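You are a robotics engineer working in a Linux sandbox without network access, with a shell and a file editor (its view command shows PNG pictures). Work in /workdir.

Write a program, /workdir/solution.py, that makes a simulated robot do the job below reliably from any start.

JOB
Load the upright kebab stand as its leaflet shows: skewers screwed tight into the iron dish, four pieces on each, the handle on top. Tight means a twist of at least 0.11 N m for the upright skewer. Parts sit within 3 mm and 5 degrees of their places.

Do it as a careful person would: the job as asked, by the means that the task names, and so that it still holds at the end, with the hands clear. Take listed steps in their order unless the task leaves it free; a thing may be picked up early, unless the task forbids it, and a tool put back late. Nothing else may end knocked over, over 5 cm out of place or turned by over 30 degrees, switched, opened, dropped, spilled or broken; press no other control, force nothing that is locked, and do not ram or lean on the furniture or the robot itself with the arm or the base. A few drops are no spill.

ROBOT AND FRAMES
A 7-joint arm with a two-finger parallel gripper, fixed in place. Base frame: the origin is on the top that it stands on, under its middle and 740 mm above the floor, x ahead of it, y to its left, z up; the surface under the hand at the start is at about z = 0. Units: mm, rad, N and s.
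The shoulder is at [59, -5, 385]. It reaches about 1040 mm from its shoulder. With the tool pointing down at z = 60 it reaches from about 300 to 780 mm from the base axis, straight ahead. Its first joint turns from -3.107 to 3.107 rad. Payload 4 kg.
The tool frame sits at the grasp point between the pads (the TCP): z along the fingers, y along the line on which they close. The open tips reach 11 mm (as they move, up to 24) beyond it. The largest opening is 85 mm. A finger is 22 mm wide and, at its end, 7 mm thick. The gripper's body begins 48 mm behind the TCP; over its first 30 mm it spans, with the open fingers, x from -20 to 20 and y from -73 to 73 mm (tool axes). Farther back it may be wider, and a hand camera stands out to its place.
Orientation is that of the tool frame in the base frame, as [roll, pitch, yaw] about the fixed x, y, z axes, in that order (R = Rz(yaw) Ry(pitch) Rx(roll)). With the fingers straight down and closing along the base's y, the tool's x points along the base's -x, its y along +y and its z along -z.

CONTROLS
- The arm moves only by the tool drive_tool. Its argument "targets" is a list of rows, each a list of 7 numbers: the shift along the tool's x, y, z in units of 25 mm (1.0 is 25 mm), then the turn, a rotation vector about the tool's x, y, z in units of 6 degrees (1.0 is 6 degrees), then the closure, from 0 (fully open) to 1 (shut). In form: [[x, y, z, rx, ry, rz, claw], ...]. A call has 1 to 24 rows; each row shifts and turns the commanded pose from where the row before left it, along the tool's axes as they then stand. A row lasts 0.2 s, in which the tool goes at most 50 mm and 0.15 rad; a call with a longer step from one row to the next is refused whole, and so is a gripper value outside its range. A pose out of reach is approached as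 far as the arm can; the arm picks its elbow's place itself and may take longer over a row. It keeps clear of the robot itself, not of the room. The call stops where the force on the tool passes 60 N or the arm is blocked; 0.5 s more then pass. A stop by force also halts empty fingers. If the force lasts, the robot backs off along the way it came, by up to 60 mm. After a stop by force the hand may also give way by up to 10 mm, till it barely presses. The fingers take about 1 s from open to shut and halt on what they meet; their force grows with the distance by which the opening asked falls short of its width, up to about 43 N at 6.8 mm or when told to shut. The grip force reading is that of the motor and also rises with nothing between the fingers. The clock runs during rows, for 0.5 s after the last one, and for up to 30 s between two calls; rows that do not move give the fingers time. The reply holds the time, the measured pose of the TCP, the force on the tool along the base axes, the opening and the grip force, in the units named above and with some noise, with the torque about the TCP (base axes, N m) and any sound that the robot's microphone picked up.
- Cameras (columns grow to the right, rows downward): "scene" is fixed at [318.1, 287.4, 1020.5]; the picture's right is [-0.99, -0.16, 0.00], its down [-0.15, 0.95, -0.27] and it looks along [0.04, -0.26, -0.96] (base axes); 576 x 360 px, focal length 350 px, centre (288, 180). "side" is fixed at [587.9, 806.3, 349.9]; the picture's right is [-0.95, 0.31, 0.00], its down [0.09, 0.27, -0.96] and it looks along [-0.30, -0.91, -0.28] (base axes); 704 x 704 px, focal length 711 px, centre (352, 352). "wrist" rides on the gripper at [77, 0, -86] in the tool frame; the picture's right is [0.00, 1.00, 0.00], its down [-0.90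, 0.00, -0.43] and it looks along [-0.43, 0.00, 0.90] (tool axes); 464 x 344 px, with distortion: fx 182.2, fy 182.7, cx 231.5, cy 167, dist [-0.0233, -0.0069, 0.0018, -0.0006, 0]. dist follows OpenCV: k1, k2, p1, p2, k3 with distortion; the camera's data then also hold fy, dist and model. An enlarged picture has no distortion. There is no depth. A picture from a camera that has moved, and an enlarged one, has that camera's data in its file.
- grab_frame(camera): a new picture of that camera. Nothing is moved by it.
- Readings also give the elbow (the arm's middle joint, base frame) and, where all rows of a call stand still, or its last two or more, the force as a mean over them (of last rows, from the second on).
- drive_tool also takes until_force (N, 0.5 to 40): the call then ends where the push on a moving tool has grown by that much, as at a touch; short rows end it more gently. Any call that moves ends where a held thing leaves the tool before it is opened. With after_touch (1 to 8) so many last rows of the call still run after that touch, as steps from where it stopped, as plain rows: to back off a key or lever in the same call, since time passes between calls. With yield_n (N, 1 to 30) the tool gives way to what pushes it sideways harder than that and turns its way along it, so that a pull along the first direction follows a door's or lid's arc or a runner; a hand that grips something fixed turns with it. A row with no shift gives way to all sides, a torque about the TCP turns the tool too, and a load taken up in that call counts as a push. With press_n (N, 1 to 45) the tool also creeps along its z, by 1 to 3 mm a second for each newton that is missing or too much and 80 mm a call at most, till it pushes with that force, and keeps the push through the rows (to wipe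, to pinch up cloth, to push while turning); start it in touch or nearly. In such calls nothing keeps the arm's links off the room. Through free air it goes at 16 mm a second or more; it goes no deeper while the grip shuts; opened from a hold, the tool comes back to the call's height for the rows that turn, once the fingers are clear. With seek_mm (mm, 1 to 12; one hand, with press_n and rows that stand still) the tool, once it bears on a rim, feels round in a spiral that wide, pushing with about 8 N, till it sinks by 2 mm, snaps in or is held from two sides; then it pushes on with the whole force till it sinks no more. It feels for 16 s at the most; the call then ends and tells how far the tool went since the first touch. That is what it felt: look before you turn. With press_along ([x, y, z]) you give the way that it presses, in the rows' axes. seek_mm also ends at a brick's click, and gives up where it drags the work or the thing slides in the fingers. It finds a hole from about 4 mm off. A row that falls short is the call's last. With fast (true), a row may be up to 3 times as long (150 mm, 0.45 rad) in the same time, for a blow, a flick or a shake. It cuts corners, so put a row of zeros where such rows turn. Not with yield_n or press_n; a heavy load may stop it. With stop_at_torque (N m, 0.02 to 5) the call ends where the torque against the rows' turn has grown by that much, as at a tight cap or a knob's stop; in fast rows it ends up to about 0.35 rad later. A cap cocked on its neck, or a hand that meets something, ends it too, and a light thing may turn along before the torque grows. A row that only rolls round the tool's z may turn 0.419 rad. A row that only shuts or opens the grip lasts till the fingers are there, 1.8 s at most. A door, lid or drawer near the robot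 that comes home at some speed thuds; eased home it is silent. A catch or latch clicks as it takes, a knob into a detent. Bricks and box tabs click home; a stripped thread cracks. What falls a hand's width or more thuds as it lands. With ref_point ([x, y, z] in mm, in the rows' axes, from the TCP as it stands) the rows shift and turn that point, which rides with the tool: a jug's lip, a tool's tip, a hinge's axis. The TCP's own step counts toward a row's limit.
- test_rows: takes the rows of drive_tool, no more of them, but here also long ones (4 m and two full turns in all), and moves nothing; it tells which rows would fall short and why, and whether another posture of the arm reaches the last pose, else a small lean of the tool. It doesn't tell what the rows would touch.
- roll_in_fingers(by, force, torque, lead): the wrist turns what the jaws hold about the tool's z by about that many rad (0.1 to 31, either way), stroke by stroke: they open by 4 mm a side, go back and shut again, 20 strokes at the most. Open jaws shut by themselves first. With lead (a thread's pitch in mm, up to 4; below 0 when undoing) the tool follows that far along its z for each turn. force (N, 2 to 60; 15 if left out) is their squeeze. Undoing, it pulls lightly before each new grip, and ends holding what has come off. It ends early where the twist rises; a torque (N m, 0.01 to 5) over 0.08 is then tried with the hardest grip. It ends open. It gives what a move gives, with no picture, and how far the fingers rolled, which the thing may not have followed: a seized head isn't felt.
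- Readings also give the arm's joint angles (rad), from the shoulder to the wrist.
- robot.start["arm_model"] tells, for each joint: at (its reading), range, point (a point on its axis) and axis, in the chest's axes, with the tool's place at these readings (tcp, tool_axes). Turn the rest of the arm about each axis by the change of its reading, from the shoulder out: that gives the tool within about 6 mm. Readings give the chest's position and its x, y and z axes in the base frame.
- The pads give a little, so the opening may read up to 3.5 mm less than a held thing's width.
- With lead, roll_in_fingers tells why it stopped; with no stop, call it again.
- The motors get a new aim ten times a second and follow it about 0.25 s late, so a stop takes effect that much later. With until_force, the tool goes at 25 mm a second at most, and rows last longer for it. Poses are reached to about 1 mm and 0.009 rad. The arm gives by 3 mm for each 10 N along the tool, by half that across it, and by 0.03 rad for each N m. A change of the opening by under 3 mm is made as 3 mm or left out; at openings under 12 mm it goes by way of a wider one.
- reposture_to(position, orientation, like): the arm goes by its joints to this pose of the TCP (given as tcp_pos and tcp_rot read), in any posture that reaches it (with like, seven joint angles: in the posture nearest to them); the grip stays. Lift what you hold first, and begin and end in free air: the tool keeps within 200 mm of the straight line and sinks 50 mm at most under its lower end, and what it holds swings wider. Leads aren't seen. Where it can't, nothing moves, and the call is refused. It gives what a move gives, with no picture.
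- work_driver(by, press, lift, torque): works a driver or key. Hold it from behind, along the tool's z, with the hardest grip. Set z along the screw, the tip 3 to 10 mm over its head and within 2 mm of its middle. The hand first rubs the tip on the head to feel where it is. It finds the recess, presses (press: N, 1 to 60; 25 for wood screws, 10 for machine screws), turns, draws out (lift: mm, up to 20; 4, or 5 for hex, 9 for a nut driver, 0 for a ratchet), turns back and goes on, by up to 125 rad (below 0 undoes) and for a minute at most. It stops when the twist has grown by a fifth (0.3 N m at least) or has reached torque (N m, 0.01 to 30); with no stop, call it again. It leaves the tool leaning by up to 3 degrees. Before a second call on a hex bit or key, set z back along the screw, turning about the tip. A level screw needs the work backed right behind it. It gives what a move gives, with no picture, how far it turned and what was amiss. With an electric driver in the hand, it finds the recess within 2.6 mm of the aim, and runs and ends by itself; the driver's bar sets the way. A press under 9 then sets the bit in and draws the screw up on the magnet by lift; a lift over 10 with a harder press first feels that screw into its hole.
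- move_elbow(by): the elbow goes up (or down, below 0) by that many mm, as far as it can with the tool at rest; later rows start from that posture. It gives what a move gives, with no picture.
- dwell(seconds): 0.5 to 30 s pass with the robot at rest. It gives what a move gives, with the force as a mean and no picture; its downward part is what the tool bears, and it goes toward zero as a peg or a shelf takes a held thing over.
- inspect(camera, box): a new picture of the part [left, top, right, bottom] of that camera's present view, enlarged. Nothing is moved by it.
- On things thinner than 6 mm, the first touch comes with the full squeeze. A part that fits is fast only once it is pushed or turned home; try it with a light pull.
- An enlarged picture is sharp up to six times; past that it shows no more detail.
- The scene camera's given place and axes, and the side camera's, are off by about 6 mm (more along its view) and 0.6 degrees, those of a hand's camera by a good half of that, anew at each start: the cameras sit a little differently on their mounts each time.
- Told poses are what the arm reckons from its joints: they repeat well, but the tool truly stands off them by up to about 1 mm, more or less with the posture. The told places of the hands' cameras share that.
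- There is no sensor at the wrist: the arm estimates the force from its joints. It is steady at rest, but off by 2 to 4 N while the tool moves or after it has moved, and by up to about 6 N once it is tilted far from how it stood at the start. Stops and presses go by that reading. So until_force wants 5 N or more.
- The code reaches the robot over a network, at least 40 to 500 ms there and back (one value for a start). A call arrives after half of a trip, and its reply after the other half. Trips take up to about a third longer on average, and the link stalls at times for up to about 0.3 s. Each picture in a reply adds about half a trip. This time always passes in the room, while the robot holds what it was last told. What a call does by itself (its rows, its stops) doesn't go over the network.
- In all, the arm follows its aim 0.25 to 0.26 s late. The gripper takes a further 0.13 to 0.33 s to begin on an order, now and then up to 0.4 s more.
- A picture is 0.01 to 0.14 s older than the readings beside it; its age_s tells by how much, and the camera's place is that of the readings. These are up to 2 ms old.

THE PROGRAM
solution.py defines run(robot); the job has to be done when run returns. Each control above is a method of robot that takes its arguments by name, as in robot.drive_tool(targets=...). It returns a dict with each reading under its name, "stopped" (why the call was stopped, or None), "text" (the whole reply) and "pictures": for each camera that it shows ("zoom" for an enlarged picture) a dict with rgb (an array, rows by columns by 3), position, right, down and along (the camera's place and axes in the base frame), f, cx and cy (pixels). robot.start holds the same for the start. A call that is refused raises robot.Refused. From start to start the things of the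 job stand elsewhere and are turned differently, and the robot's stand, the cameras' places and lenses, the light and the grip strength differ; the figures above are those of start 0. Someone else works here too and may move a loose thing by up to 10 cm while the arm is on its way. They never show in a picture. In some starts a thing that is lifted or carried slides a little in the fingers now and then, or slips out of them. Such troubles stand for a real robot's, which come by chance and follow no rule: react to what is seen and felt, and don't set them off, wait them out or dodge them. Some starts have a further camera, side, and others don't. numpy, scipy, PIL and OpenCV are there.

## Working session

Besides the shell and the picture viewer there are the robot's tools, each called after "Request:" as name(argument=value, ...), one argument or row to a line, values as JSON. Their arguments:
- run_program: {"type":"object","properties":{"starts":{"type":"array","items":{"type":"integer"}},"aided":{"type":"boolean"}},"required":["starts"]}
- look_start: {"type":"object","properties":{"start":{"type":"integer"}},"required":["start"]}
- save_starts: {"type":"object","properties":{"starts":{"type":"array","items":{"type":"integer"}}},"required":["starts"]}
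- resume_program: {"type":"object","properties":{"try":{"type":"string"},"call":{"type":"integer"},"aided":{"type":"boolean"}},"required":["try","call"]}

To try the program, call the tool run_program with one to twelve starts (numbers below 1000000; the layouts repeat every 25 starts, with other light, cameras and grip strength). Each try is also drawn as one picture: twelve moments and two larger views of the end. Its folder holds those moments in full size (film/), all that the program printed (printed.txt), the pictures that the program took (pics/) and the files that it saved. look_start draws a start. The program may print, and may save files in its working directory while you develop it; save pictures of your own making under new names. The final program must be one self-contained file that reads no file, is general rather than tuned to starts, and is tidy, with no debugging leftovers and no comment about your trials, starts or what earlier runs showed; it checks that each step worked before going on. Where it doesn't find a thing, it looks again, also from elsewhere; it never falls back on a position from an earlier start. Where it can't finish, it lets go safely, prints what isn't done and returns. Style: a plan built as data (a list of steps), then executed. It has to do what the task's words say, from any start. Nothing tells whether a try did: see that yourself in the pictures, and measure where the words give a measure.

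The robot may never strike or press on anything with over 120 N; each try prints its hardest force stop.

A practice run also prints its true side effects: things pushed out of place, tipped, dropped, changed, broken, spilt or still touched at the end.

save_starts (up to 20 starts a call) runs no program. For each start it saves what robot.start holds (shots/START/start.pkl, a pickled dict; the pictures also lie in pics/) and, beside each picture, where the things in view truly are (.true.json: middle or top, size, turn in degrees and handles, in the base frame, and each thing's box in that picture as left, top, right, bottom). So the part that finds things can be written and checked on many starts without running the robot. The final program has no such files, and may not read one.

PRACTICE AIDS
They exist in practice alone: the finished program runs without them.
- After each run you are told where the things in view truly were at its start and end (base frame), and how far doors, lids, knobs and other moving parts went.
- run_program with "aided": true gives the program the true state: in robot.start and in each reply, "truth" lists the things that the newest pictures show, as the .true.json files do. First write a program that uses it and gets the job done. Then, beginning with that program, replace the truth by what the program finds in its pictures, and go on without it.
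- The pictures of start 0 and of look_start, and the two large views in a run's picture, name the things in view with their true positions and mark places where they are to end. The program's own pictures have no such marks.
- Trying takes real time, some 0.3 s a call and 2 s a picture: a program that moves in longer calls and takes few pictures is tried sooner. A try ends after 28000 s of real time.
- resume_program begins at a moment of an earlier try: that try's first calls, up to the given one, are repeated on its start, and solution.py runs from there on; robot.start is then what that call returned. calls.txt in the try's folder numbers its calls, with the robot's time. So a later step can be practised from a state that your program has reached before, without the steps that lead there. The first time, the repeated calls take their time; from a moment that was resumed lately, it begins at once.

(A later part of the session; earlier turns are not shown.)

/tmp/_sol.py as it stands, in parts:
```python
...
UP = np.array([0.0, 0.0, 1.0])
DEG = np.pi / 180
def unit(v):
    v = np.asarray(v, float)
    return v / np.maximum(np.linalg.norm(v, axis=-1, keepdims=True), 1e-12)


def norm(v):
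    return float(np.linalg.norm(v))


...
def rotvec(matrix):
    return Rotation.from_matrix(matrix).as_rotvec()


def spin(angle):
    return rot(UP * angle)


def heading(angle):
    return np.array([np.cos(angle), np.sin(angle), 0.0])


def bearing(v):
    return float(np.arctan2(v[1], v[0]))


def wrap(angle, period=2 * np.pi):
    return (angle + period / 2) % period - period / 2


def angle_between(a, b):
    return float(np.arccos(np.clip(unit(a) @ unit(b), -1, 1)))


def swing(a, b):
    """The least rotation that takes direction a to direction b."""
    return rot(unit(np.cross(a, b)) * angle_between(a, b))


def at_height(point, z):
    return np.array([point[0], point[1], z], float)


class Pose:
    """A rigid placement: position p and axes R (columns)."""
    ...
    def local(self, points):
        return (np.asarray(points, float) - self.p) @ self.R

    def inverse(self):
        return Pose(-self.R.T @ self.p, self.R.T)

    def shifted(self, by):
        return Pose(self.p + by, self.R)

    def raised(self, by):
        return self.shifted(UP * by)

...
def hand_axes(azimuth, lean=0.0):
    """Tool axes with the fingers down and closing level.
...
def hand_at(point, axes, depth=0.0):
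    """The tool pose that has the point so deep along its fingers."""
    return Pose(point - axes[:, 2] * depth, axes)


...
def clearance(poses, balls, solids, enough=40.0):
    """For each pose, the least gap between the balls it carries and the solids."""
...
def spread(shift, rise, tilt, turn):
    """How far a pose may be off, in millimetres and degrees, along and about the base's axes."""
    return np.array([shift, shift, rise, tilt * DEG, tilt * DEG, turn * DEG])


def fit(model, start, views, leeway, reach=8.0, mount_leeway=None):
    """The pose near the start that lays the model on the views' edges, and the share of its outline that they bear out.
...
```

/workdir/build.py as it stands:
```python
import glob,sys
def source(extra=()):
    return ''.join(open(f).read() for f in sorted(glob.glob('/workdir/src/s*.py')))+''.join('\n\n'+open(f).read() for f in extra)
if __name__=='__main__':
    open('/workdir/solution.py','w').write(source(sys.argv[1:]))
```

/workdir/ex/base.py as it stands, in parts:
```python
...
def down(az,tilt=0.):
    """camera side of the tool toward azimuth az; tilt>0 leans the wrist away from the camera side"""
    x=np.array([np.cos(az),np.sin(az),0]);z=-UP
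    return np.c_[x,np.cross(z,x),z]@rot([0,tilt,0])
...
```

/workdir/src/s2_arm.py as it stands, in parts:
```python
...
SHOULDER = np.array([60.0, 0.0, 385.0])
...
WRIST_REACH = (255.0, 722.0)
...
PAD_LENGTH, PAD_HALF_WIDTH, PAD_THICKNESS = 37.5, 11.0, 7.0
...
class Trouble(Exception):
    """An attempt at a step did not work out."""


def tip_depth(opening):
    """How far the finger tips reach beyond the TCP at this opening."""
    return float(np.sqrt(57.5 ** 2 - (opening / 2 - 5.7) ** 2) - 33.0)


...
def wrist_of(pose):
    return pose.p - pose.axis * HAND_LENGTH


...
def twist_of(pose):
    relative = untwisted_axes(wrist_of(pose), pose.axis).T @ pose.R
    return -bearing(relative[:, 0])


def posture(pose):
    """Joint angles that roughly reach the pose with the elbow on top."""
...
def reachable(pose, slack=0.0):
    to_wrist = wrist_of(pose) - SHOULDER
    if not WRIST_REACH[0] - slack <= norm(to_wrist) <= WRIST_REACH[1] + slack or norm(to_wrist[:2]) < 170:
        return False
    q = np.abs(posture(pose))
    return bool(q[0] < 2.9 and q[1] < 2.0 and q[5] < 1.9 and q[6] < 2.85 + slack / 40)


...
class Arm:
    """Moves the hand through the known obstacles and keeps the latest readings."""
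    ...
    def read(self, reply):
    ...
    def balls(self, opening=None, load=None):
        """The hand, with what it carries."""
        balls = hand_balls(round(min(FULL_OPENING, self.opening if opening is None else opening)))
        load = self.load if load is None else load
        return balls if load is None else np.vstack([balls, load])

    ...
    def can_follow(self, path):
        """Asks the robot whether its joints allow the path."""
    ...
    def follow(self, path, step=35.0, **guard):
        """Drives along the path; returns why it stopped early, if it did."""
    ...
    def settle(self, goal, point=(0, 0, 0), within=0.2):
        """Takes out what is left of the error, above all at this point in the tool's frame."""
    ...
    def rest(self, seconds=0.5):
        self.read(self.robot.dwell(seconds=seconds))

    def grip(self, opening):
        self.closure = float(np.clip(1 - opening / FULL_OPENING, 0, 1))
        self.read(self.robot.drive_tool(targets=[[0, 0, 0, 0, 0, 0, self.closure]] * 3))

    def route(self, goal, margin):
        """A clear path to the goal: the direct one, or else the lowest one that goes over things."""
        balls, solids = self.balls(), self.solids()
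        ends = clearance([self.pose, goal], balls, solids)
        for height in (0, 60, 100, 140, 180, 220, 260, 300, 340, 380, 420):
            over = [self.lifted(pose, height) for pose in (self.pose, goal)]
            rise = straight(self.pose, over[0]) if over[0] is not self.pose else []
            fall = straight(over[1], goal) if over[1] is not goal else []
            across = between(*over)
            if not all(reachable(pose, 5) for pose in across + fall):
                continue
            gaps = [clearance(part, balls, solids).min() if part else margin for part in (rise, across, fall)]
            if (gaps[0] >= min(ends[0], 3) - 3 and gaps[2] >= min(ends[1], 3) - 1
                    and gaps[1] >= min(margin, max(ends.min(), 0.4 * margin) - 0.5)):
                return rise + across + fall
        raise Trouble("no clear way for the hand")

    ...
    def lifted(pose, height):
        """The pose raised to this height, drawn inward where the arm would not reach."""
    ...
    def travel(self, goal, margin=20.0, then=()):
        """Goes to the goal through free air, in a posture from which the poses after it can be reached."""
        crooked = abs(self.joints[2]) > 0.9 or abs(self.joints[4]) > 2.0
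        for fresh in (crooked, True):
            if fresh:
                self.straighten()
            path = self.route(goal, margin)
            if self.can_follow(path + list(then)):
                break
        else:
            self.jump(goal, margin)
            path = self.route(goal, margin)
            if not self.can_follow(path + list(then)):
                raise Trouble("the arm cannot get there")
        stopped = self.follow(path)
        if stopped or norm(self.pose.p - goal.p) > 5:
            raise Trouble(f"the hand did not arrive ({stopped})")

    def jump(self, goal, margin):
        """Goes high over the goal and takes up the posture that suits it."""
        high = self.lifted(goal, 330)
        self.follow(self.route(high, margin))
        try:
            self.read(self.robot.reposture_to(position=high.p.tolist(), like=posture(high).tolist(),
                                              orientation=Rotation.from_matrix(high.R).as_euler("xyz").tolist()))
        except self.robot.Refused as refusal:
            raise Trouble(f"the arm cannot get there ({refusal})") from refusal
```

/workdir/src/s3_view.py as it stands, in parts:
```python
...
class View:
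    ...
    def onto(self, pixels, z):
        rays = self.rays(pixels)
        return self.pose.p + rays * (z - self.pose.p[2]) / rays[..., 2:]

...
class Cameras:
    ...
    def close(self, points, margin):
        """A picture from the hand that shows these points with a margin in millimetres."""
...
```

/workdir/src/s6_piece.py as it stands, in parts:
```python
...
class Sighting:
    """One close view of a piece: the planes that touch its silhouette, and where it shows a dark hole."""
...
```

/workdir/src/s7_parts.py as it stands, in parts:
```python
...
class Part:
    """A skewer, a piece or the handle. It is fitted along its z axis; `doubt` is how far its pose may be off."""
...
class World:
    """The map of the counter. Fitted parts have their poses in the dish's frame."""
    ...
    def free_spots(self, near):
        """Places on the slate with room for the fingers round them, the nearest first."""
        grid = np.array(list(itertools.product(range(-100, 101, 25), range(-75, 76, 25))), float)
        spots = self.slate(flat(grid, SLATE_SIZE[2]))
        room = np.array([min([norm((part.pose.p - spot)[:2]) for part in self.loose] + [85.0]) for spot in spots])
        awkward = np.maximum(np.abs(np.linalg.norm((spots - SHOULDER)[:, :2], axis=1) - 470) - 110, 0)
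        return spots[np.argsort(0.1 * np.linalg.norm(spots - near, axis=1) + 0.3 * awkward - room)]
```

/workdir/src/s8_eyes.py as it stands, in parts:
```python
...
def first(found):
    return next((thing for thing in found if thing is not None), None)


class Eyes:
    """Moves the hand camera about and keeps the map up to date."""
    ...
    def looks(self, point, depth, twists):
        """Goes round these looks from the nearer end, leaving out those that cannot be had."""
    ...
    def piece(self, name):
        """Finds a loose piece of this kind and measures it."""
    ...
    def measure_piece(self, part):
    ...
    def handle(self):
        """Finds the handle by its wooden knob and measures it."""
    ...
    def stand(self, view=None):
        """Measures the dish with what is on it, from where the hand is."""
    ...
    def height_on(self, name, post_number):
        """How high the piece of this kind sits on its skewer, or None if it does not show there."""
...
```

```bash
cd /workdir && python - <<'EOF'
s=open('src/s2_arm.py').read()
s=s.replace('''    """An attempt at a step did not work out."""
''','''    """An attempt at a step did not work out."""


class Unreachable(Trouble):
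    """The hand has no way to a pose."""
''')
s=s.replace('raise Trouble("no clear way for the hand")','raise Unreachable("no clear way for the hand")')
s=s.replace('raise Trouble("the arm cannot get there")','raise Unreachable("the arm cannot get there")')
s=s.replace('raise Trouble(f"the arm cannot get there ({refusal})")','raise Unreachable(f"the arm cannot get there ({refusal})")')
open('src/s2_arm.py','w').write(s)
EOF
cat > src/s9a_hands.py <<'EOF'


# --------------------------------------------------------------------------
# Gripping and carrying
# --------------------------------------------------------------------------

LEANS = (0, 6, 12, 18, 24, 30, 36, 42, 48, 54)
TOUCH = 7.0


class Hold:
    """How a part is gripped: at which height on its axis, how far the fingers may pass that, and the openings."""

    def __init__(self, part):
        if part.kind:
            self.height, self.room, self.width = 0.0, part.kind.height / 2 - 3.5, part.kind.width
            self.shut = self.width - 2.0
        elif part.name == "handle":
            self.height, self.room, self.width, self.shut = 20.0, 9.5, KNOB_WIDTH, 0.0
        else:
            self.height, self.room, self.width, self.shut = SKEWER_LENGTH - 30, 16.0, ROD_WIDTH, 0.0
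        self.open = self.width + (12.0 if part.kind else 18.0)
        self.turns = range(0, 360, 90 if part.kind and part.kind.square else 15)

    def grasp(self, turn, lean, shy=0.0):
        """The tool's pose in the part's frame; `shy` holds the fingers back."""
        beyond = (self.room - PAD_HALF_WIDTH * abs(np.sin(lean))) / np.cos(lean)
        return hand_at(UP * self.height, hand_axes(turn, lean), tip_depth(self.width) - beyond + shy)


def backed(pose, by):
    return pose.shifted(-pose.axis * by)


def steepness(pose):
    """The cost of a leaning hand; it is higher where the camera hangs low."""
    lean = angle_between(pose.axis, -UP) / DEG
    return lean * (0.6 if pose.R[2, 0] < 0 else 0.5) + 4 * max(lean - 45, 0)


class Hands:
    """Picks parts up, carries them and puts them down."""

    def __init__(self, arm, world, eyes):
        self.arm, self.world, self.eyes = arm, world, eyes
        self.part = self.hold = self.in_hand = None
        self.shunned = []

    def strain(self, poses, opening, solids, least=1.5):
        """The cost of having the hand at these poses: infinite if it cannot be, high where it went wrong before."""
        if not all(reachable(pose) for pose in poses):
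            return np.inf
        gap = clearance(poses, self.arm.balls(opening, np.zeros((0, 4))), solids).min()
        if gap < least:
            return np.inf
        spans = [norm(wrist_of(pose) - SHOULDER) for pose in poses]
        cost = 3 * max(5 - gap, 0) + 0.3 * max(WRIST_REACH[0] + 20 - min(spans), max(spans) - WRIST_REACH[1] + 20, 0)
        cost += 0.3 * max(abs(twist_of(poses[0])) / DEG - 135, 0)
        for bad in self.shunned:
            if norm(bad.p - poses[-1].p) < 25 and abs(bad.R[:, 1] @ poses[-1].R[:, 1]) > 0.9:
                cost += 40 if angle_between(bad.axis, poses[-1].axis) > 9 * DEG else 80
        return cost

    def choose(self, part, places, liking=lambda turn: 0.0):
        """The best grasp, and the best of the places for it. A place is its cost and the part's poses there."""
        hold, solids = Hold(part), self.world.solids(but=part)
        options = []
        for turn, lean in itertools.product(hold.turns, {*LEANS, *np.negative(LEANS)}):
            grasp = hold.grasp(turn * DEG, lean * DEG)
            cost = steepness(part.pose @ grasp) + steepness(places[0][1][0] @ grasp) + liking(turn)
            options.append((cost + 0.02 * abs(twist_of(part.pose @ grasp)) / DEG, turn * DEG, lean * DEG))
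        best = (400.0, None, None)
        for cost, turn, lean in sorted(options):
            if cost >= best[0]:
                break
            for shy in (0, 2, 4, 7, 10):
                grasp = hold.grasp(turn, lean, shy)
                pose = part.pose @ grasp
                taking = max(self.strain([backed(pose, 45), backed(pose, 20), pose], hold.open, solids),
                             self.strain([pose.raised(30), pose], hold.width, solids)) + 4 * shy
                if taking < np.inf:
                    break
            for extra, poses in places:
                if cost + taking + extra < best[0]:
                    total = cost + taking + extra + self.strain([pose @ grasp for pose in poses], hold.open, solids)
                    best = min(best, (total, grasp, poses), key=lambda choice: choice[0])
        if best[1] is None:
            raise Unreachable(f"no way to grip the {part.name}")
        note("choose", [], part.name, best[0], angle_between(best[1].axis, -UP) / DEG * np.sign(-best[1].R[2, 0]))  # dev
        return best[1:]

    def go(self, pose, then):
        """Travels to the pose from which the others are to be reached; they are shunned if that cannot be."""
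        try:
            self.arm.travel(pose, then=then)
        except Unreachable:
            self.shunned.append(then[-1])
            raise

    def approach(self, pose, last=30.0):
        """Comes in along the fingers, feeling for anything in the way over the last stretch."""
        arm = self.arm
        if norm(pose.p - arm.pose.p) > last + 5:
            arm.line(backed(pose, last))
        arm.settle(backed(pose, min(last, norm(pose.p - arm.pose.p))), pose.local(pose.p), 0.4)
        if self.feel(pose, 4.0) and norm(pose.p - arm.pose.p) > 1.5:
            note("blocked", [], pose.local(arm.pose.p), arm.force)  # dev
            self.shunned.append(pose)
            arm.line(backed(arm.pose, 30))
            raise Trouble("something is in the way of the fingers")
        arm.settle(pose)

    def feel(self, goal, step, force=TOUCH):
        """Moves until the goal or a touch; tells whether it touched."""
        arm = self.arm
        for _ in range(3):
            way, before = unit(goal.p - arm.pose.p), arm.force
            stopped = arm.line(goal, step, until_force=force)
            if not stopped:
                return False
            note("felt", [], stopped, norm(goal.p - arm.pose.p), (before - arm.force) @ way)  # dev
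            if (before - arm.force) @ way > 0.5 * force or norm(goal.p - arm.pose.p) < 1.0:
                break
        return True

    def take(self, part, grasp):
        arm, hold = self.arm, Hold(part)
        pose = part.pose @ grasp
        arm.grip(hold.open)
        self.go(backed(pose, 45), [pose])
        self.approach(pose)
        seen = arm.pose.inverse() @ part.pose
        arm.grip(hold.shut)
        self.world.loose.remove(part)
        self.part, self.hold = part, hold
        note("take", [], part.name, arm.opening, arm.reply["grasp_force"], pose.local(arm.pose.p))  # dev
        if not self.holding():
            self.world.loose.append(Part(part.name, part.pose, 6.0))
            self.let_go()
            arm.line(backed(arm.pose, 40))
            raise Trouble(f"the {part.name} is not between the fingers")
        middle = seen(UP * hold.height)
        seen = seen.turned(swing(seen.axis, seen.axis * [1, 0, 1]), middle).shifted(middle * [0, -1, 0])
        self.carry(seen)
        if arm.line(arm.pose.raised(30), 8.0):
            raise Trouble(f"the {part.name} did not come up")

    def carry(self, in_hand):
        self.in_hand, self.arm.load = in_hand, self.part.balls(in_hand)

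    def holding(self):
        least = max(self.hold.shut + 0.5, self.hold.width - 3.6) if self.part else np.inf
        return least <= self.arm.opening <= self.hold.width + 3.0 if self.part else False

    def held_pose(self):
        return self.arm.pose @ self.in_hand

    def for_part(self, pose):
        """The tool's pose that has the held part at this one."""
        return pose @ self.in_hand.inverse()

    def bring(self, poses):
        """Carries the part to the first of these poses."""
        self.go(self.for_part(poses[0]), [self.for_part(pose) for pose in poses[1:]])
        if not self.holding():
            raise Trouble(f"the {self.part.name} slipped out")

    def place(self, pose, step=15.0):
        """Moves the part straight to the pose, with its underside true."""
        self.arm.line(self.for_part(pose), step)
        self.arm.settle(self.for_part(pose), self.in_hand(-UP * self.part.underside))

    def let_go(self):
        self.arm.grip(self.hold.open)
        self.part = self.in_hand = self.arm.load = None

    def spots(self, part, near):
        """Free places on the slate where the part could stand upright."""
        return [(3.0 * rank, [pose.raised(30), pose]) for rank, spot in enumerate(self.world.free_spots(near)[:6])
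                for pose in (Pose(spot + UP * part.underside, spin(turn * DEG)) for turn in range(0, 360, 30))]

    def set_down(self, poses=None):
        """Stands the held part on the slate and leaves it there."""
        arm, part = self.arm, self.part
        if poses is None:
            solids, grasp = self.world.solids(), self.in_hand.inverse()
            poses = min(self.spots(part, arm.pose.p), key=lambda place: place[0] + self.strain(
                [pose @ grasp for pose in place[1]], self.hold.open, solids, 0.5))[1]
        self.bring(poses)
        self.place(poses[-1].raised(12))
        self.feel(self.for_part(poses[-1].raised(1.0)), 1.5, 5.0)
        part.pose, part.doubt = poses[-1], 4.0
        self.let_go()
        self.world.loose.append(part)
        arm.line(backed(arm.pose, 45))

    def swing_round(self, pose, centre, angle, opening, solids, least):
        """The poses of the hand round the upright through the centre, as far toward the angle as it can go."""
        path = [pose]
        for turn in np.arange(1, abs(angle) // (4 * DEG) + 1) * 4 * DEG * np.sign(angle):
            pose = path[0].turned(spin(turn), centre)
            if not reachable(pose) or abs(posture(pose)[6]) > 2.7 and abs(posture(pose)[6]) > abs(posture(path[-1])[6]):
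                break
            path.append(pose)
        gaps = clearance(path, self.arm.balls(opening, np.zeros((0, 4))), solids)
        return path[1:int(np.argmax(np.append(gaps, -1) < least))]

    def sweep(self, centre, angle, solids, lead=0.0):
        """Turns the hand about the upright through the centre, sinking by the lead; tells how far it turned."""
        arm = self.arm
        start = arm.pose
        path = self.swing_round(start, centre, angle, arm.opening, solids, 3.0)
        path = [pose.raised(-lead * (k + 1) * 4 / 360) for k, pose in enumerate(path)]
        while path and not arm.can_follow(path):
            path = path[:-4]
        if not path:
            return 0.0
        stopped = arm.follow(path)
        if stopped:
            raise Trouble(f"the hand was stopped in its turn ({stopped})")
        return len(path) * 4 * DEG
EOF
cat > src/s9b_job.py <<'EOF'


# --------------------------------------------------------------------------
# The steps of the job
# --------------------------------------------------------------------------

THREAD_TURNS = 4.0
TIGHT = 0.17
TIP = BOSS_TOP + SKEWER_LENGTH
LEDGE = BOSS_TOP + ROD_TOP


def ring(radius, count, phase=0.0):
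    return [heading(phase + k * 2 * np.pi / count) * radius for k in range(count)]


class Job:
    """Each step checks its own result, raises Trouble if that is lacking, and can then be tried again."""

    def __init__(self, robot):
        self.world = World()
        self.arm = Arm(robot, self.world.solids)
        self.eyes = Eyes(robot, self.arm, self.world)
        self.hands = Hands(self.arm, self.world, self.eyes)
        self.posts = []
        self.wound = {}

    def survey(self):
        self.eyes.survey()

    def calibrate(self):
        self.eyes.calibrate()

    def chart(self):
        """Also settles the order of the studs: the one that is hardest to get round comes first."""
        self.eyes.chart()
        reaches = [norm((self.world.dish(at) - SHOULDER)[:2]) for at in POSTS]
        self.posts = sorted(range(len(POSTS)), key=lambda k: -abs(reaches[k] - 450))

    def on_post(self, k, height, turn=0.0):
        """A pose on the axis of a stud, with x pointing away from the dish's middle."""
        return self.world.dish @ Pose(POSTS[k] + UP * height, spin(bearing(POSTS[k]) + turn))

    def over(self, target, k, height):
        """The target, moved onto the stud's axis as it was last measured."""
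        return Pose(self.on_post(k, height).p, target.R)

    # Skewers

    def stand_skewer(self, number):
        """Sets a skewer on its stud and starts the thread."""
        world, arm, hands, k = self.world, self.arm, self.hands, self.posts[number]
        part = self.eyes.skewer()
        places = [(0.0, [self.on_post(k, STUD_TOP + 50, turn), self.on_post(k, BOSS_TOP, turn - 70 * DEG),
                         self.on_post(k, BOSS_TOP, turn - 35 * DEG), self.on_post(k, BOSS_TOP, turn)])
                  for turn in np.arange(0, 360, 20) * DEG]
        grasp, poses = hands.choose(part, places)
        hands.take(part, grasp)
        hands.bring([poses[0], poses[-1], poses[1]])
        self.eyes.stand()
        view = self.eyes.cameras.close(hands.held_pose()([[0, 0, 0], [0, 0, ROD_TOP]]), 18)
        pose, support = fit(SKEWER, hands.held_pose(), [view], spread(0.7, 0.5, 0.4, 0.01), 8)
        note("held skewer", [view], support, hands.held_pose().local(pose.p), angle_between(pose.axis, hands.held_pose().axis) / DEG)  # dev
        if support < 0.35:
            raise Trouble("the skewer has shifted in the fingers")
        hands.carry(arm.pose.inverse() @ pose)
        for offset in [0 * UP, *ring(1.3, 6, arm.pose.yaw), *ring(2.6, 10)]:
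            hands.place(self.over(poses[0], k, STUD_TOP + 3).shifted(offset))
            touched = hands.feel(hands.for_part(self.over(poses[0], k, BOSS_TOP - 1).shifted(offset)), 1.5, 8.0)
            foot = world.dish.local(hands.held_pose().p)[2]
            note("stud", [], offset, touched, foot, arm.force)  # dev
            if not touched or foot < STUD_TOP - 3.2:
                break
            arm.line(arm.pose.raised(4), 4.0)
        else:
            raise Trouble("the skewer does not find its stud")
        if not touched:
            raise Trouble("the skewer met no stud")
        turned = hands.sweep(hands.held_pose().p, -2 * np.pi, world.solids(), PITCH)
        hands.let_go()
        world.stacks[k].append(Part("skewer", Pose(POSTS[k] + UP * (BOSS_TOP + 2))))
        self.wound[k] = turned
        note("stood", [], turned / DEG)  # dev

    def wind(self, number):
        """Runs the skewer down its thread by the rod, until the rod slips in the fingers."""
        world, arm, hands, k = self.world, self.arm, self.hands, self.posts[number]
        skewer = world.stacks[k][0]
        hold, solids = Hold(skewer), world.solids()
        lean, turn = self.best_stroke(k, hold)
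        pose = self.on_post(k, skewer.pose.p[2]) @ hold.grasp(turn, lean)
        arm.grip(hold.open)
        hands.go(pose.raised(60), [pose])
        self.eyes.stand()
        pose = self.on_post(k, skewer.pose.p[2]) @ hold.grasp(turn, lean)
        arm.line(pose.raised(8))
        hands.approach(pose, 8.0)
        centre, solids = self.on_post(k, 0).p, world.solids(but=skewer)
        for _ in range(30):
            left = THREAD_TURNS * 2 * np.pi - self.wound[k]
            if left < 10 * DEG:
                break
            hands.sweep(centre, left, solids)
            arm.settle(hand_at(at_height(centre, arm.pose(grasp_point(hold, lean))[2]),
                               hand_axes(arm.pose.yaw, lean), grasp_point(hold, lean)[2]), grasp_point(hold, lean))
            arm.grip(hold.shut)
            if not ROD_WIDTH - 3.6 < arm.opening < ROD_WIDTH + 3:
                raise Trouble("the skewer is not between the fingers")
            force = arm.force  # dev
            turned = hands.sweep(centre, -left, solids, PITCH)
            self.wound[k] += turned
            note("stroke", [], turned / DEG, lean / DEG, force, arm.force, arm.joints[[2, 4, 6]])  # dev
            arm.grip(hold.open)
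        else:
            raise Trouble("there is no room to turn the skewer")
        arm.line(arm.pose.raised(60))
        skewer.pose = Pose(POSTS[k] + UP * BOSS_TOP)

    def best_stroke(self, k, hold):
        """The lean that allows long strokes round this skewer, and a turn within them."""
        solids, centre = self.world.solids(but=self.world.stacks[k][0]), self.on_post(k, 0).p
        best = (0.0, None, None)
        for lean in np.array([0, 6, -6, 12, -12, 18, -18, 26, -26]) * DEG:
            if (360 * DEG - 8 * abs(lean)) <= best[0]:
                break
            for turn in np.arange(0, 360, 45) * DEG:
                pose = self.on_post(k, BOSS_TOP) @ hold.grasp(turn, lean)
                if self.hands.strain([pose.raised(60), pose], hold.open, solids, 4.0) < 30:
                    arc = 4 * DEG * sum(len(self.hands.swing_round(pose, centre, way, hold.open, solids, 4.0))
                                        for way in (-2 * np.pi, 2 * np.pi))
                    merit = arc * (1 - abs(lean)) - 0.02 * abs(twist_of(pose) - twist_of(self.arm.pose))
                    best = max(best, (merit, lean, turn), key=lambda stroke: stroke[0])
        if best[1] is None:
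            raise Unreachable("there is no room to turn the skewer")
        return best[1:]

    def tighten(self, number):
        """Turns the knurled nut, a little at a time, until it takes the twist."""
        world, arm, hands, k = self.world, self.arm, self.hands, self.posts[number]
        skewer, opening = world.stacks[k][0], NUT_WIDTH + 10.5
        lean, turn, arc = self.best_pinch(k, opening)

        def pinch(back):
            nut = self.on_post(k, BOSS_TOP + NUT_HEIGHT / 2)
            return nut @ hand_at(0 * UP, hand_axes(turn - back, lean), 13.5)

        arm.grip(opening)
        hands.go(backed(pinch(0), 70), [pinch(arc), pinch(0)])
        self.eyes.stand()
        hands.approach(pinch(0))
        done, total, step, twist = 0.0, 0.0, 12 * DEG, 0.0
        while twist < TIGHT and total < 150 * DEG:
            step = min(step, arc)
            if done + step > arc:
                arm.follow([pinch(back) for back in np.linspace(done, 0, 8)])
                done = 0.0
            arm.grip(0.0)
            if not NUT_WIDTH - 3.6 < arm.opening < NUT_WIDTH + 3:
                raise Trouble("the nut is not between the fingers")
            arm.follow([pinch(back) for back in np.linspace(done, done + step, 5)[1:]], 2.0)
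            done, total = done + step, total + step
            held = self.twist_about(k)
            arm.grip(opening)
            twist = held - self.twist_about(k)
            note("pinch", [], lean / DEG, arc / DEG, total / DEG, twist, TRUTH(self, "dish"))  # dev
            step = np.clip((TIGHT + 0.03 - twist) / 0.01, 5, 14) * DEG
        arm.line(backed(arm.pose, 70))
        if twist < TIGHT:
            self.wound[k] -= 3 * np.pi
            self.wind(number)
            raise Trouble("the skewer is not tight yet")

    def twist_about(self, k):
        arm = self.arm
        arm.rest()
        return arm.torque[2] + np.cross(arm.pose.p - self.on_post(k, 0).p, arm.force)[2] / 1000

    def best_pinch(self, k, opening):
        """The lean and turn at which the fingers get round the nut, and how far they can turn it from there."""
        solids, nut = self.world.solids(), self.on_post(k, BOSS_TOP + NUT_HEIGHT / 2)
        best = (np.inf, None, None, None)
        for (cost, lean), turn in itertools.product(((0, 37), (5, 33), (10, 42), (20, -45), (25, -50), (25, -40)),
                                                    np.arange(0, 360, 8) * DEG):
            pose = nut @ hand_at(0 * UP, hand_axes(turn, lean * DEG), 13.5)
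            if cost < best[0]:
                cost += self.hands.strain([backed(pose, 70), backed(pose, 35), pose], opening, solids, 1.0)
            if cost < best[0]:
                path = self.hands.swing_round(pose, nut.p, -41 * DEG, opening, solids, 1.0)
                if len(path) >= 3:
                    cost += 4 * (10 - len(path)) + self.hands.strain([backed(path[-1], 70), backed(path[-1], 35)], opening, solids)
                    best = min(best, (cost, lean * DEG, turn, len(path) * 4 * DEG), key=lambda choice: choice[0])
        if best[1] is None:
            raise Unreachable("the fingers cannot get round the nut")
        return best[1:]

    # Pieces

    def upright_piece(self, name):
        """A measured piece with its hole upright; one that leans or lies on its side is stood on the slate first."""
        hands = self.hands
        part = self.eyes.piece(name)
        for _ in range(4):
            if part.pose.tilt < DEG:
                return part
            grasp, poses = hands.choose(part, hands.spots(part, part.pose.p))
            hands.take(part, grasp)
            hands.set_down(poses)
            if not self.eyes.measure_piece(part):
                part = self.eyes.piece(name)
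        raise Trouble(f"the {name} piece does not stand upright")

    def thread(self, name, number):
        world, arm, hands, k = self.world, self.arm, self.hands, self.posts[number]
        part = self.upright_piece(name)
        seat = world.seat(name, k).p[2]
        over, past = TIP + part.underside, max(seat + 1, LEDGE - 12)
        places = [(0.0 if turn % 90 == 0 else 150.0 if part.kind.square else 3.0,
                   [self.on_post(k, height, turn * DEG) for height in (over + 40, past)])
                  for turn in sorted(range(0, 360, 15), key=lambda turn: turn % 90)]
        grasp, poses = hands.choose(part, places)
        hands.take(part, grasp)
        self.eyes.held_piece(part, hands.held_pose())  # dev
        hands.bring(poses)
        self.eyes.stand()
        self.eyes.held_piece(part, hands.held_pose())
        for offset in [0 * UP, *ring(1.5, 4, arm.pose.yaw)]:
            hands.place(self.over(poses[0], k, over + 3 if not norm(offset) else LEDGE + part.underside + 3).shifted(offset))
            touched = hands.feel(hands.for_part(self.over(poses[0], k, past).shifted(offset)), 2.5, 6.0)
            height = world.dish.local(hands.held_pose().p)[2]
            note("thread", [], offset, touched, height - part.underside, arm.force, arm.opening)  # dev
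            if height - part.underside < LEDGE - 4:
                break
            if height > over - 6:
                raise Trouble(f"the {name} piece missed the skewer")
        else:
            raise Trouble(f"the {name} piece hangs on the skewer's shoulder")
        heights = np.arange(height, seat + 0.5, -1.0)
        if len(heights) > 2:
            path = [arm.pose.raised(z - height) for z in heights]
            gaps = clearance(path, arm.balls(hands.hold.open, np.zeros((0, 4))), world.solids())
            clear = [gap > 2.0 and reachable(pose) for gap, pose in zip(gaps, path)] + [False]
            hands.feel(path[max(clear.index(False) - 1, 0)], 4.0, 6.0)
        note("release", [], world.dish.local(hands.held_pose().p)[2] - seat)  # dev
        hands.let_go()
        arm.line(arm.pose.raised(8), 4.0)
        height = self.eyes.height_on(name, k)
        arm.line(arm.pose.raised(max(TIP + 45 - arm.pose.p[2], 0)))
        if height is None or abs(height - seat) > 8:
            raise Trouble(f"the {name} piece is not in its place")
        part.pose = world.seat(name, k)
        world.stacks[k].append(part)

    # The handle

    def fit_handle(self):
        world, arm, hands = self.world, self.arm, self.hands
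        part = self.eyes.handle()
        places = [(0.0, [world.dish @ Pose(UP * height, spin(turn * DEG)) for height in (TIP + 30, LEDGE)])
                  for turn in (0, 120, 240)]
        grasp, poses = hands.choose(part, places, lambda turn: 0.2 * abs(turn % 120 - 60))
        turn = round(wrap(poses[0].yaw - world.dish.yaw) / (120 * DEG)) * 120 * DEG
        hands.take(part, grasp)
        hands.bring(poses)
        for _ in range(3):
            view = self.eyes.cameras.close(np.vstack([hands.held_pose()(POSTS), world.dish(np.add(POSTS, UP * TIP)),
                                                      world.dish(np.add(POSTS, UP * LEDGE))]), 14)
            self.eyes.stand()
            pose, support = fit(HANDLE, hands.held_pose(), [view], spread(1.5, 1.5, 2, 2), 8)
            note("held handle", [view], support, hands.held_pose().local(pose.p), rotvec(hands.held_pose().R.T @ pose.R) / DEG)  # dev
            if support < 0.35:
                raise Trouble("the handle has shifted in the fingers")
            hands.carry(arm.pose.inverse() @ pose)
            hands.place(world.dish @ Pose(UP * (TIP + 3), spin(turn)))
            touched = hands.feel(hands.for_part(world.dish @ Pose(UP * (LEDGE + 0.3), spin(turn))), 1.5, 9.0)
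            height = world.dish.local(hands.held_pose().p)[2]
            note("pins", [], touched, height, arm.force)  # dev
            if height < TIP - 8:
                break
            hands.place(world.dish @ Pose(UP * (TIP + 30), spin(turn)))
        else:
            raise Trouble("the handle's eyes do not find the skewers")
        hands.let_go()
        part.pose = Pose(UP * LEDGE, spin(turn))
        world.handle = part
        arm.line(backed(arm.pose, 50))

    def check_handle(self):
        world = self.world
        seat = world.dish @ world.handle.pose
        views = [self.eyes.cameras.close(seat.p, 70) for _ in self.eyes.looks(seat.p + UP * 16, 80, (-60, 60))]
        pose, support = fit(HANDLE, seat, views, spread(2, 4, 3, 2), 12)
        note("handle on", views, support, seat.local(pose.p), pose.tilt / DEG)  # dev
        if support < 0.35 or abs(pose.p[2] - seat.p[2]) > 2 or pose.tilt > 2.5 * DEG:
            raise Trouble("the handle is not down on the skewers")

    def withdraw(self):
        arm = self.arm
        arm.line(arm.lifted(arm.pose, 300))

    def recover(self):
        """Gets the hand empty and into free air after a failed attempt."""
        arm, hands = self.arm, self.hands
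        if hands.holding():
            arm.line(arm.lifted(arm.pose, min(arm.pose.p[2] + 110, 260)), 10.0)
            hands.set_down()
            return
        if hands.part:
            hands.let_go()
        arm.line(arm.lifted(arm.pose, 200), 15.0)


def grasp_point(hold, lean):
    """Where the gripped point of the part's axis lies in the tool's frame."""
    return hold.grasp(0.0, lean).local(UP * hold.height)
EOF
cat > src/s9c_plan.py <<'EOF'


# --------------------------------------------------------------------------
# The plan
# --------------------------------------------------------------------------

ATTEMPTS = 6

PLAN = [
    ("find the dish, the leaflet, the rack and the slate", Job.survey, ()),
    ("calibrate the hand camera on the dish", Job.calibrate, ()),
    ("map the loose parts", Job.chart, ()),
    *((words.format(number + 1), action, (number,)) for number in range(3) for words, action in (
        ("stand skewer {} on its stud", Job.stand_skewer),
        ("run skewer {} down its thread", Job.wind),
        ("tighten skewer {}", Job.tighten))),
    *((f"thread the {name} piece on skewer {number + 1}", Job.thread, (name, number))
      for name in ("orange", "onion", "green", "paneer") for number in range(3)),
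    ("put the handle on", Job.fit_handle, ()),
    ("see that the handle is down", Job.check_handle, ()),
    ("take the hand away", Job.withdraw, ()),
]


def attempt(job, robot, words, action, arguments):
    """Tries a step until it has worked; tells whether it did."""
    for _ in range(ATTEMPTS):
        note("STEP", [], words, job.arm.reply["t"])  # dev
        try:
            action(job, *arguments)
            return True
        except (Trouble, robot.Refused) as trouble:
            print(f"{words}: {trouble}")
            note("TROUBLE", [], str(trouble))  # dev
            if STRICT: raise  # dev
        try:
            job.recover()
        except (Trouble, robot.Refused) as trouble:
            print(f"clearing up: {trouble}")
    return False


def run(robot):
    job = Job(robot)
    for index, step in enumerate(PLAN):
        if not attempt(job, robot, *step):
            print("Not done: " + "; ".join(words for words, _, _ in PLAN[index:]))
            return
    print("The kebab stand is loaded.")
EOF
cat >> src/s8_eyes.py <<'EOF'

    def held_piece(self, part, pose):
        """How far the hole of the held piece shows from where it should."""
        view = self.cameras.close(pose.p, 34)
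        sighting = Sighting(view, part.kind, pose.p, self.hand_tones)
        mouth = pose(UP * (part.kind.looks[1] / 2 - 0.5))
        offset = None
        if sighting.area > 200:
            row, column = np.unravel_index(sighting.dip.argmax(), sighting.dip.shape)
            offset = self.arm.pose.R.T @ (view.onto(np.array([column, row]), mouth[2]) - mouth)
        note("held piece", [view], part.name, sighting.area, offset, (pose.p, pose.R))  # dev
        return offset
EOF
cat > ex/dev.py <<'EOF'
import pickle, time
STRICT = False
LOG = []
np.set_printoptions(precision=2, suppress=True, linewidth=200)
def short(v):
    if isinstance(v, tuple): return ''
    if isinstance(v, (float, np.floating)): return f'{v:.2f}'
    return str(v)
def note(tag, views, *values):
    line = tag + ' ' + ' '.join(short(v) for v in values)
    with open('log.txt', 'a') as f: f.write(f'{len(LOG)} ' + line + '\n')
    LOG.append(dict(tag=tag, values=values, views=[dict(png=cv2.imencode('.png', v.rgb)[1], told=(v.told.p, v.told.R), mount=(v.mount.p, v.mount.R), hand=(v.hand.p, v.hand.R), w=v.w, raw={k: x for k, x in v.raw.items() if k != 'rgb'}) for v in views]))
def TRUTH(job, name):
    if 'truth' not in job.arm.robot.start: return ''
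    r = job.arm.robot.grab_frame(camera='wrist')
    return [(t['centre'][:2], t['yaw']) for t in r['truth'] if name in t['name']]
_run = run
_Job = Job.__init__
JOBS = []
def _init(self, robot): JOBS.append(self); _Job(self, robot)
Job.__init__ = _init
def run(robot):
    t0 = time.time()
    try: _run(robot)
    finally:
        j = JOBS[0]; w = j.world
        pickle.dump(dict(log=LOG, tones=j.eyes.hand_tones, world={k: (getattr(w, k).p, getattr(w, k).R) for k in ('dish', 'leaflet', 'rack', 'slate', 'lid') if getattr(w, k)}), open('log.pkl', 'wb'))
        print('real', round(time.time() - t0), 'cpu', round(time.process_time()))
EOF
sed -i 's/^STRICT = False/STRICT = True/' ex/dev.py; python build.py ex/dev.py && python -c "import solution" ; df -h /workdir | tail -1; which pyflakes flake8 pylint ruff
```

```text
/dev/vda        252G  2.4G   79G   3% /which: no pyflakes in (/usr/local/sbin:/usr/local/bin:/usr/sbin:/usr/bin:/sbin:/bin)
which: no flake8 in (/usr/local/sbin:/usr/local/bin:/usr/sbin:/usr/bin:/sbin:/bin)
which: no pylint in (/usr/local/sbin:/usr/local/bin:/usr/sbin:/usr/bin:/sbin:/bin)
which: no ruff in (/usr/local/sbin:/usr/local/bin:/usr/sbin:/usr/bin:/sbin:/bin)
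```

Request:
run_program(
  starts=[0],
  aided=true,
)

```text
start 0: the program crashed; ended at 1384 s after 888 calls; force stops 0; side effects: none; picture: runs/018_start0/film.png
truly, at the start (base frame, mm): iron drip dish middle [342.0, -119.0, 14.0], turned -46.0 degrees; orange tikka cube middle [520.0, 161.0, 26.0], turned -168.0 degrees; orange tikka cube middle [490.0, 43.0, 26.0], turned -87.0 degrees; orange tikka cube middle [384.0, 185.0, 18.0], turned -115.0 degrees; onion chunk middle [462.0, 290.0, 9.0], turned -140.0 degrees; onion chunk middle [370.0, 53.0, 9.0], turned 140.0 degrees; onion chunk middle [570.0, -52.0, 15.0], turned -29.0 degrees; green tikka cube middle [618.0, 172.0, 16.0], turned 133.0 degrees; green tikka cube middle [653.0, 135.0, 14.0], turned -146.0 degrees; green tikka cube middle [314.0, 91.0, 14.0], turned -62.0 degrees; paneer cube middle [518.0, 262.0, 13.0], turned 170.0 degrees; paneer cube middle [654.0, -26.0, 10.0], turned -23.0 degrees; paneer cube middle [410.0, -18.0, 10.0], turned 52.0 degrees; three-armed handle middle [109.0, -331.0, 16.0], turned 135.0 degrees; upright skewer middle [140.0, -145.0, 80.0], turned -155.0 degrees; upright skewer middle [170.0, -208.0, 80.0], turned -155.0 degrees
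truly, at the end (base frame, mm): iron drip dish middle [350.0, -118.0, 14.0], turned -59.0 degrees; orange tikka cube middle [390.0, -94.0, 48.0], turned -150.0 degrees; orange tikka cube middle [309.0, -95.0, 48.0], turned 161.0 degrees; orange tikka cube middle [351.0, -165.0, 48.0], turned 96.0 degrees; onion chunk middle [350.0, -166.0, 71.0], turned 138.0 degrees; onion chunk middle [389.0, -94.0, 71.0], turned 172.0 degrees; onion chunk middle [309.0, -95.0, 71.0], turned -23.0 degrees; green tikka cube middle [618.0, 172.0, 16.0], turned 133.0 degrees; green tikka cube middle [653.0, 135.0, 14.0], turned -146.0 degrees; green tikka cube middle [314.0, 91.0, 14.0], turned -62.0 degrees; paneer cube middle [518.0, 262.0, 13.0], turned 170.0 degrees; paneer cube middle [654.0, -26.0, 10.0], turned -23.0 degrees; paneer cube middle [410.0, -18.0, 10.0], turned 52.0 degrees; three-armed handle middle [109.0, -331.0, 16.0], turned 135.0 degrees; upright skewer middle [351.0, -165.0, 84.0], turned 178.0 degrees; upright skewer middle [390.0, -94.0, 84.0], turned -124.0 degrees
thread the green piece on skewer 1: no way to grip the green
real 787 cpu 34
Traceback (most recent call last):
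  File "solution.py", line 2095, in run
    try: _run(robot)
         ~~~~^^^^^^^
  File "solution.py", line 2066, in run
    if not attempt(job, robot, *step):
           ~~~~~~~^^^^^^^^^^^^^^^^^^^
  File "solution.py", line 2050, in attempt
    action(job, *arguments)
    ~~~~~~^^^^^^^^^^^^^^^^^
  File "solution.py", line 1920, in thread
    part = self.upright_piece(name)
  File "solution.py", line 1911, in upright_piece
    grasp, poses = hands.choose(part, hands.spots(part, part.pose.p))
                   ~~~~~~~~~~~~^^^^^^^^^^^^^^^^^^^^^^^^^^^^^^^^^^^^^^
  File "solution.py", line 1573, in choose
    raise Unreachable(f"no way to grip the {part.name}")
<run_path>.Unreachable: no way to grip the green
```

```bash
cd /workdir && wc -l solution.py && cut -c1-170 runs/018_start0/log.txt | head -190
```

```text
2099 solution.py
0 STEP find the dish, the leaflet, the rack and the slate 0.00
1 STEP calibrate the hand camera on the dish 21.50
2 calibrate 0.89 [ 341.84 -119.37    0.19] 43.81 [-1.8   1.31  3.18] [-0.17  0.07  0.15]
3 STEP map the loose parts 55.00
4 chart 0.88 [  38.74 -298.18    0.  ] 12
5 STEP stand skewer 1 on its stud 79.00
6 skewer 0.91 [ 199.35 -271.44   14.41] [ 2.83 -5.16  0.41] 0.03
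7 choose skewer 3.12 0.00
8 take skewer 6.80 42.30 [-0.28 -0.05 -0.43]
9 stand 0.86 [-0.01  0.01  0.03] -0.01
10 held skewer 0.67 [ 0.03 -0.17 -0.01] 0.05
11 felt stopped in row 9: the force on the tool changed by as much as was asked; the commanded pose now lies on the row's line, as far along as the tool got 4.58 0.72
12 felt stopped in row 4: the force on the tool changed by as much as was asked; the commanded pose now lies on the row's line, as far along as the tool got 4.56 -0.65
13 felt stopped in row 3: the force on the tool changed by as much as was asked; the commanded pose now lies on the row's line, as far along as the tool got 4.47 0.00
14 stud [0. 0. 0.] True 21.38 [-0.5 -1.5  0.4]
15 stood 280.00
16 STEP run skewer 1 down its thread 152.70
17 stand 0.91 [-0.7  -0.61 -0.19] 0.51
18 stroke 304.00 0.00 [ 1.93 -0.57  0.51] [ 0.8 -1.9 -1. ] [ 0.27 -0.71 -1.94]
19 stroke 308.00 0.00 [-0.22 -1.89  0.35] [ 0.6 -1.   0. ] [ 0.24 -0.65 -2.  ]
20 stroke 308.00 0.00 [-0.12 -1.63 -0.45] [ 1.7 -0.2  1.5] [ 0.26 -0.64 -2.02]
21 stroke 236.00 0.00 [ 0.68  0.47 -1.15] [0.3 0.3 0.3] [ 0.22 -0.64 -2.  ]
22 STEP tighten skewer 1 289.00
23 stand 0.81 [-0.36 -0.06  0.27] 0.12
24 pinch 37.00 40.00 12.00 0.22 [([341.0, -120.0], -46.0)]
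25 STEP stand skewer 2 on its stud 318.10
26 skewer 0.94 [ 169.59 -208.27   14.48] [ 3.75 -4.9   0.48] 0.03
27 choose skewer 7.86 6.00
28 take skewer 6.80 42.60 [-0.02 -0.35 -0.25]
29 stand 0.90 [ 0.14  0.07 -0.21] -0.32
30 held skewer 0.83 [ 0.12 -0.13  0.04] 0.09
31 felt stopped in row 8: the force on the tool changed by as much as was asked; the commanded pose now lies on the row's line, as far along as the tool got 4.66 0.62
32 felt stopped in row 4: the force on the tool changed by as much as was asked; the commanded pose now lies on the row's line, as far along as the tool got 4.66 0.12
33 felt stopped in row 4: the force on the tool changed by as much as was asked; the commanded pose now lies on the row's line, as far along as the tool got 4.55 0.41
34 stud [0. 0. 0.] True 21.53 [0.7 0.5 1.6]
35 stood 160.00
36 STEP run skewer 2 down its thread 381.30
37 stand 0.91 [0.42 0.13 0.04] 0.13
38 stroke 308.00 0.00 [ 1.86 -0.33 -0.17] [ 1.1 -1.1  0.1] [ 0.55 -0.78 -1.9 ]
39 stroke 308.00 0.00 [ 0.84 -0.38  1.27] [ 3.3  0.9 -1.2] [ 0.55 -0.78 -1.89]
40 stroke 308.00 0.00 [ 1.08 -1.53  0.19] [ 1.  -2.4 -0.6] [ 0.54 -0.76 -1.92]
41 stroke 308.00 0.00 [ 0.2  -1.3   0.67] [ 1.3 -0.1 -0.1] [ 0.52 -0.74 -1.93]
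42 stroke 48.00 0.00 [ 0.92 -1.09 -0.75] [ 2.1 -1.3  2.7] [ 0.54 -0.76 -1.91]
43 STEP tighten skewer 2 529.00
44 stand 0.62 [0.19 0.13 0.27] -0.87
45 pinch 37.00 40.00 12.00 0.14 [([342.0, -120.0], -47.0)]
46 pinch 37.00 40.00 17.97 0.33 [([341.0, -118.0], -49.0)]
47 STEP stand skewer 3 on its stud 570.40
48 skewer 0.88 [ 139.85 -144.85   14.21] [ 4.7  -4.4   0.21] 0.07
49 choose skewer 24.11 18.00
50 take skewer 6.80 42.90 [-1.06 -0.27 -0.52]
51 stand 0.88 [-0.1   1.5  -0.32] -2.20
52 held skewer 0.82 [ 0.02 -0.04  0.28] 0.17
53 felt stopped in row 10: the force on the tool changed by as much as was asked; the commanded pose now lies on the row's line, as far along as the tool got 4.43 2.11
54 felt stopped in row 3: the force on the tool changed by as much as was asked; the commanded pose now lies on the row's line, as far along as the tool got 4.43 0.01
55 felt stopped in row 3: the force on the tool changed by as much as was asked; the commanded pose now lies on the row's line, as far along as the tool got 4.43 -0.30
56 stud [0. 0. 0.] True 21.44 [ 0.2 -0.2  1.1]
57 stood 84.00
58 STEP run skewer 3 down its thread 629.30
59 stand 0.91 [-0.04 -0.19  0.32] 0.25
60 stroke 308.00 0.00 [ 0.97 -1.36  0.98] [ 1.2 -2.6 -0.1] [ 0.66 -0.87 -1.8 ]
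61 stroke 308.00 0.00 [-0.03 -1.29 -0.47] [ 0.4 -1.3 -0.3] [ 0.65 -0.87 -1.8 ]
62 stroke 308.00 0.00 [ 1.33 -0.09  0.36] [ 0.9 -1.9 -4.4] [ 0.65 -0.88 -1.79]
63 stroke 308.00 0.00 [ 1.39 -0.47 -0.12] [ 1.3  2.5 -1.4] [ 0.68 -0.89 -1.78]
64 stroke 124.00 0.00 [ 2.12 -1.46 -0.2 ] [ 0.6  0.4 -0.4] [ 0.68 -0.89 -1.78]
65 STEP tighten skewer 3 783.30
66 stand 0.79 [ 0.38  0.25 -0.09] -0.15
67 pinch 37.00 40.00 12.00 -0.01 [([342.0, -118.0], -49.0)]
68 pinch 37.00 40.00 26.00 0.13 [([347.0, -118.0], -56.0)]
69 pinch 37.00 40.00 33.28 0.37 [([350.0, -118.0], -59.0)]
70 STEP thread the orange piece on skewer 1 822.00
71 piece orange [1203, 1206, 1092] 0.34 0.90 [489.98  43.38  27.23] 5.34
72 choose orange 3.86 0.00
73 take orange 31.20 4.70 [ 0.26  0.81 -0.1 ]
74 held piece orange 1179.58 [ 4.14 -0.1  -0.01] 
75 stand 0.88 [ 8.22  0.41 -0.05] -10.19
76 held piece orange 1151.93 [ 5.   -0.16  0.01] 
77 thread [0. 0. 0.] False 104.58 [ 0.6 -1.4  0.9] 31.20
78 release 42.98
79 height orange 2.55 1204.74 27.32
80 STEP thread the orange piece on skewer 2 890.40
81 piece orange [1219, 1107, 1195] 0.28 0.91 [520.45 161.37  27.32] 5.58
82 choose orange 0.64 0.00
83 take orange 31.20 4.10 [-0.03  0.78 -0.41]
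84 held piece orange 1122.09 [ 2.86  0.35 -0.01] 
85 stand 0.82 [-0.04 -0.3  -0.12] -0.06
86 held piece orange 1404.16 [2.7  0.03 0.01] 
87 thread [0. 0. 0.] False 105.19 [ 1.  -0.9  0.4] 31.20
88 release 42.29
89 height orange 2.10 1106.45 26.69
90 STEP thread the orange piece on skewer 3 953.50
91 piece orange [0] inf 0.00 None None
92 piece orange [1083, 1082, 1082] 0.41 0.00 [375.01 273.25  17.09] 92.96
93 choose orange 49.20 -42.00
94 take orange 31.20 4.20 [ 0.37 -0.1   0.14]
95 piece orange [1090, 1202, 1155] 0.18 0.96 [456.34 180.08  24.7 ] 4.24
96 choose orange 8.52 0.00
97 take orange 31.20 4.40 [ 0.11 -0.08 -0.13]
98 held piece orange 1227.95 [ 1.26  0.27 -0.  ] 
99 stand 0.79 [-0.21 -0.11 -0.02] 0.09
100 held piece orange 1784.99 [ 1.03 -0.03  0.  ] 
101 thread [0. 0. 0.] False 105.59 [ 1.6 -0.4 -0.3] 31.20
102 release 42.79
103 height orange 0.24 1184.63 26.60
104 STEP thread the onion piece on skewer 1 1088.00
105 piece onion [1113, 1167, 870] 0.06 0.99 [569.67 -51.25  15.22] 40.85
106 choose onion 26.99 30.00
107 take onion 35.20 3.00 [ 0.22 -0.53 -0.41]
108 piece onion [1107, 1112, 1112] 0.09 0.94 [562.56  38.28  21.04] 1.50
109 choose onion 4.94 0.00
110 take onion 35.20 4.00 [-0.35 -0.06  0.31]
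111 held piece onion 1489.09 [ 1.33  0.26 -0.  ] 
112 stand 0.91 [0.08 0.31 0.04] -0.03
113 held piece onion 1195.53 [ 0.23  0.19 -0.  ] 
114 thread [0. 0. 0.] False 109.99 [ 0.9 -0.7  0.4] 35.20
115 release 15.29
116 height onion 1.19 1077.06 30.91
117 STEP thread the onion piece on skewer 2 1217.90
118 piece onion [1107, 1075, 1103] 0.08 0.98 [370.05  53.35   9.14] 0.00
119 choose onion 4.77 0.00
120 take onion 35.20 4.40 [-0.14 -0.21 -0.09]
121 held piece onion 1126.26 [ 1.39 -0.6   0.01] 
122 stand 0.81 [ 0.2  -0.55  0.12] -0.08
123 held piece onion 1147.50 [ 0.79 -0.12  0.01] 
124 thread [0. 0. 0.] False 110.57 [ 0.2 -1.6 -0.3] 35.20
125 release 15.07
126 height onion 1.22 1076.35 30.98
127 STEP thread the onion piece on skewer 3 1288.80
128 piece onion [1072, 1099, 1070] 0.06 1.00 [462.32 289.99   8.65] 1.50
129 choose onion 5.60 0.00
130 take onion 35.20 5.00 [-0.03  0.48 -0.08]
131 held piece onion 1105.15 [ 0.26 -0.31 -0.  ] 
132 stand 0.81 [0.01 0.43 0.09] -0.03
133 held piece onion 1176.72 [-0.3  -0.18  0.  ] 
134 thread [0. 0. 0.] False 110.69 [ 1.  -1.1  1.3] 35.20
135 release 15.79
136 height onion 0.91 1080.48 30.22
137 STEP thread the green piece on skewer 1 1364.70
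138 piece green [1040, 1075, 1001] 0.13 0.00 [617.98 171.82  16.46] 91.44
139 TROUBLE no way to grip the green
```

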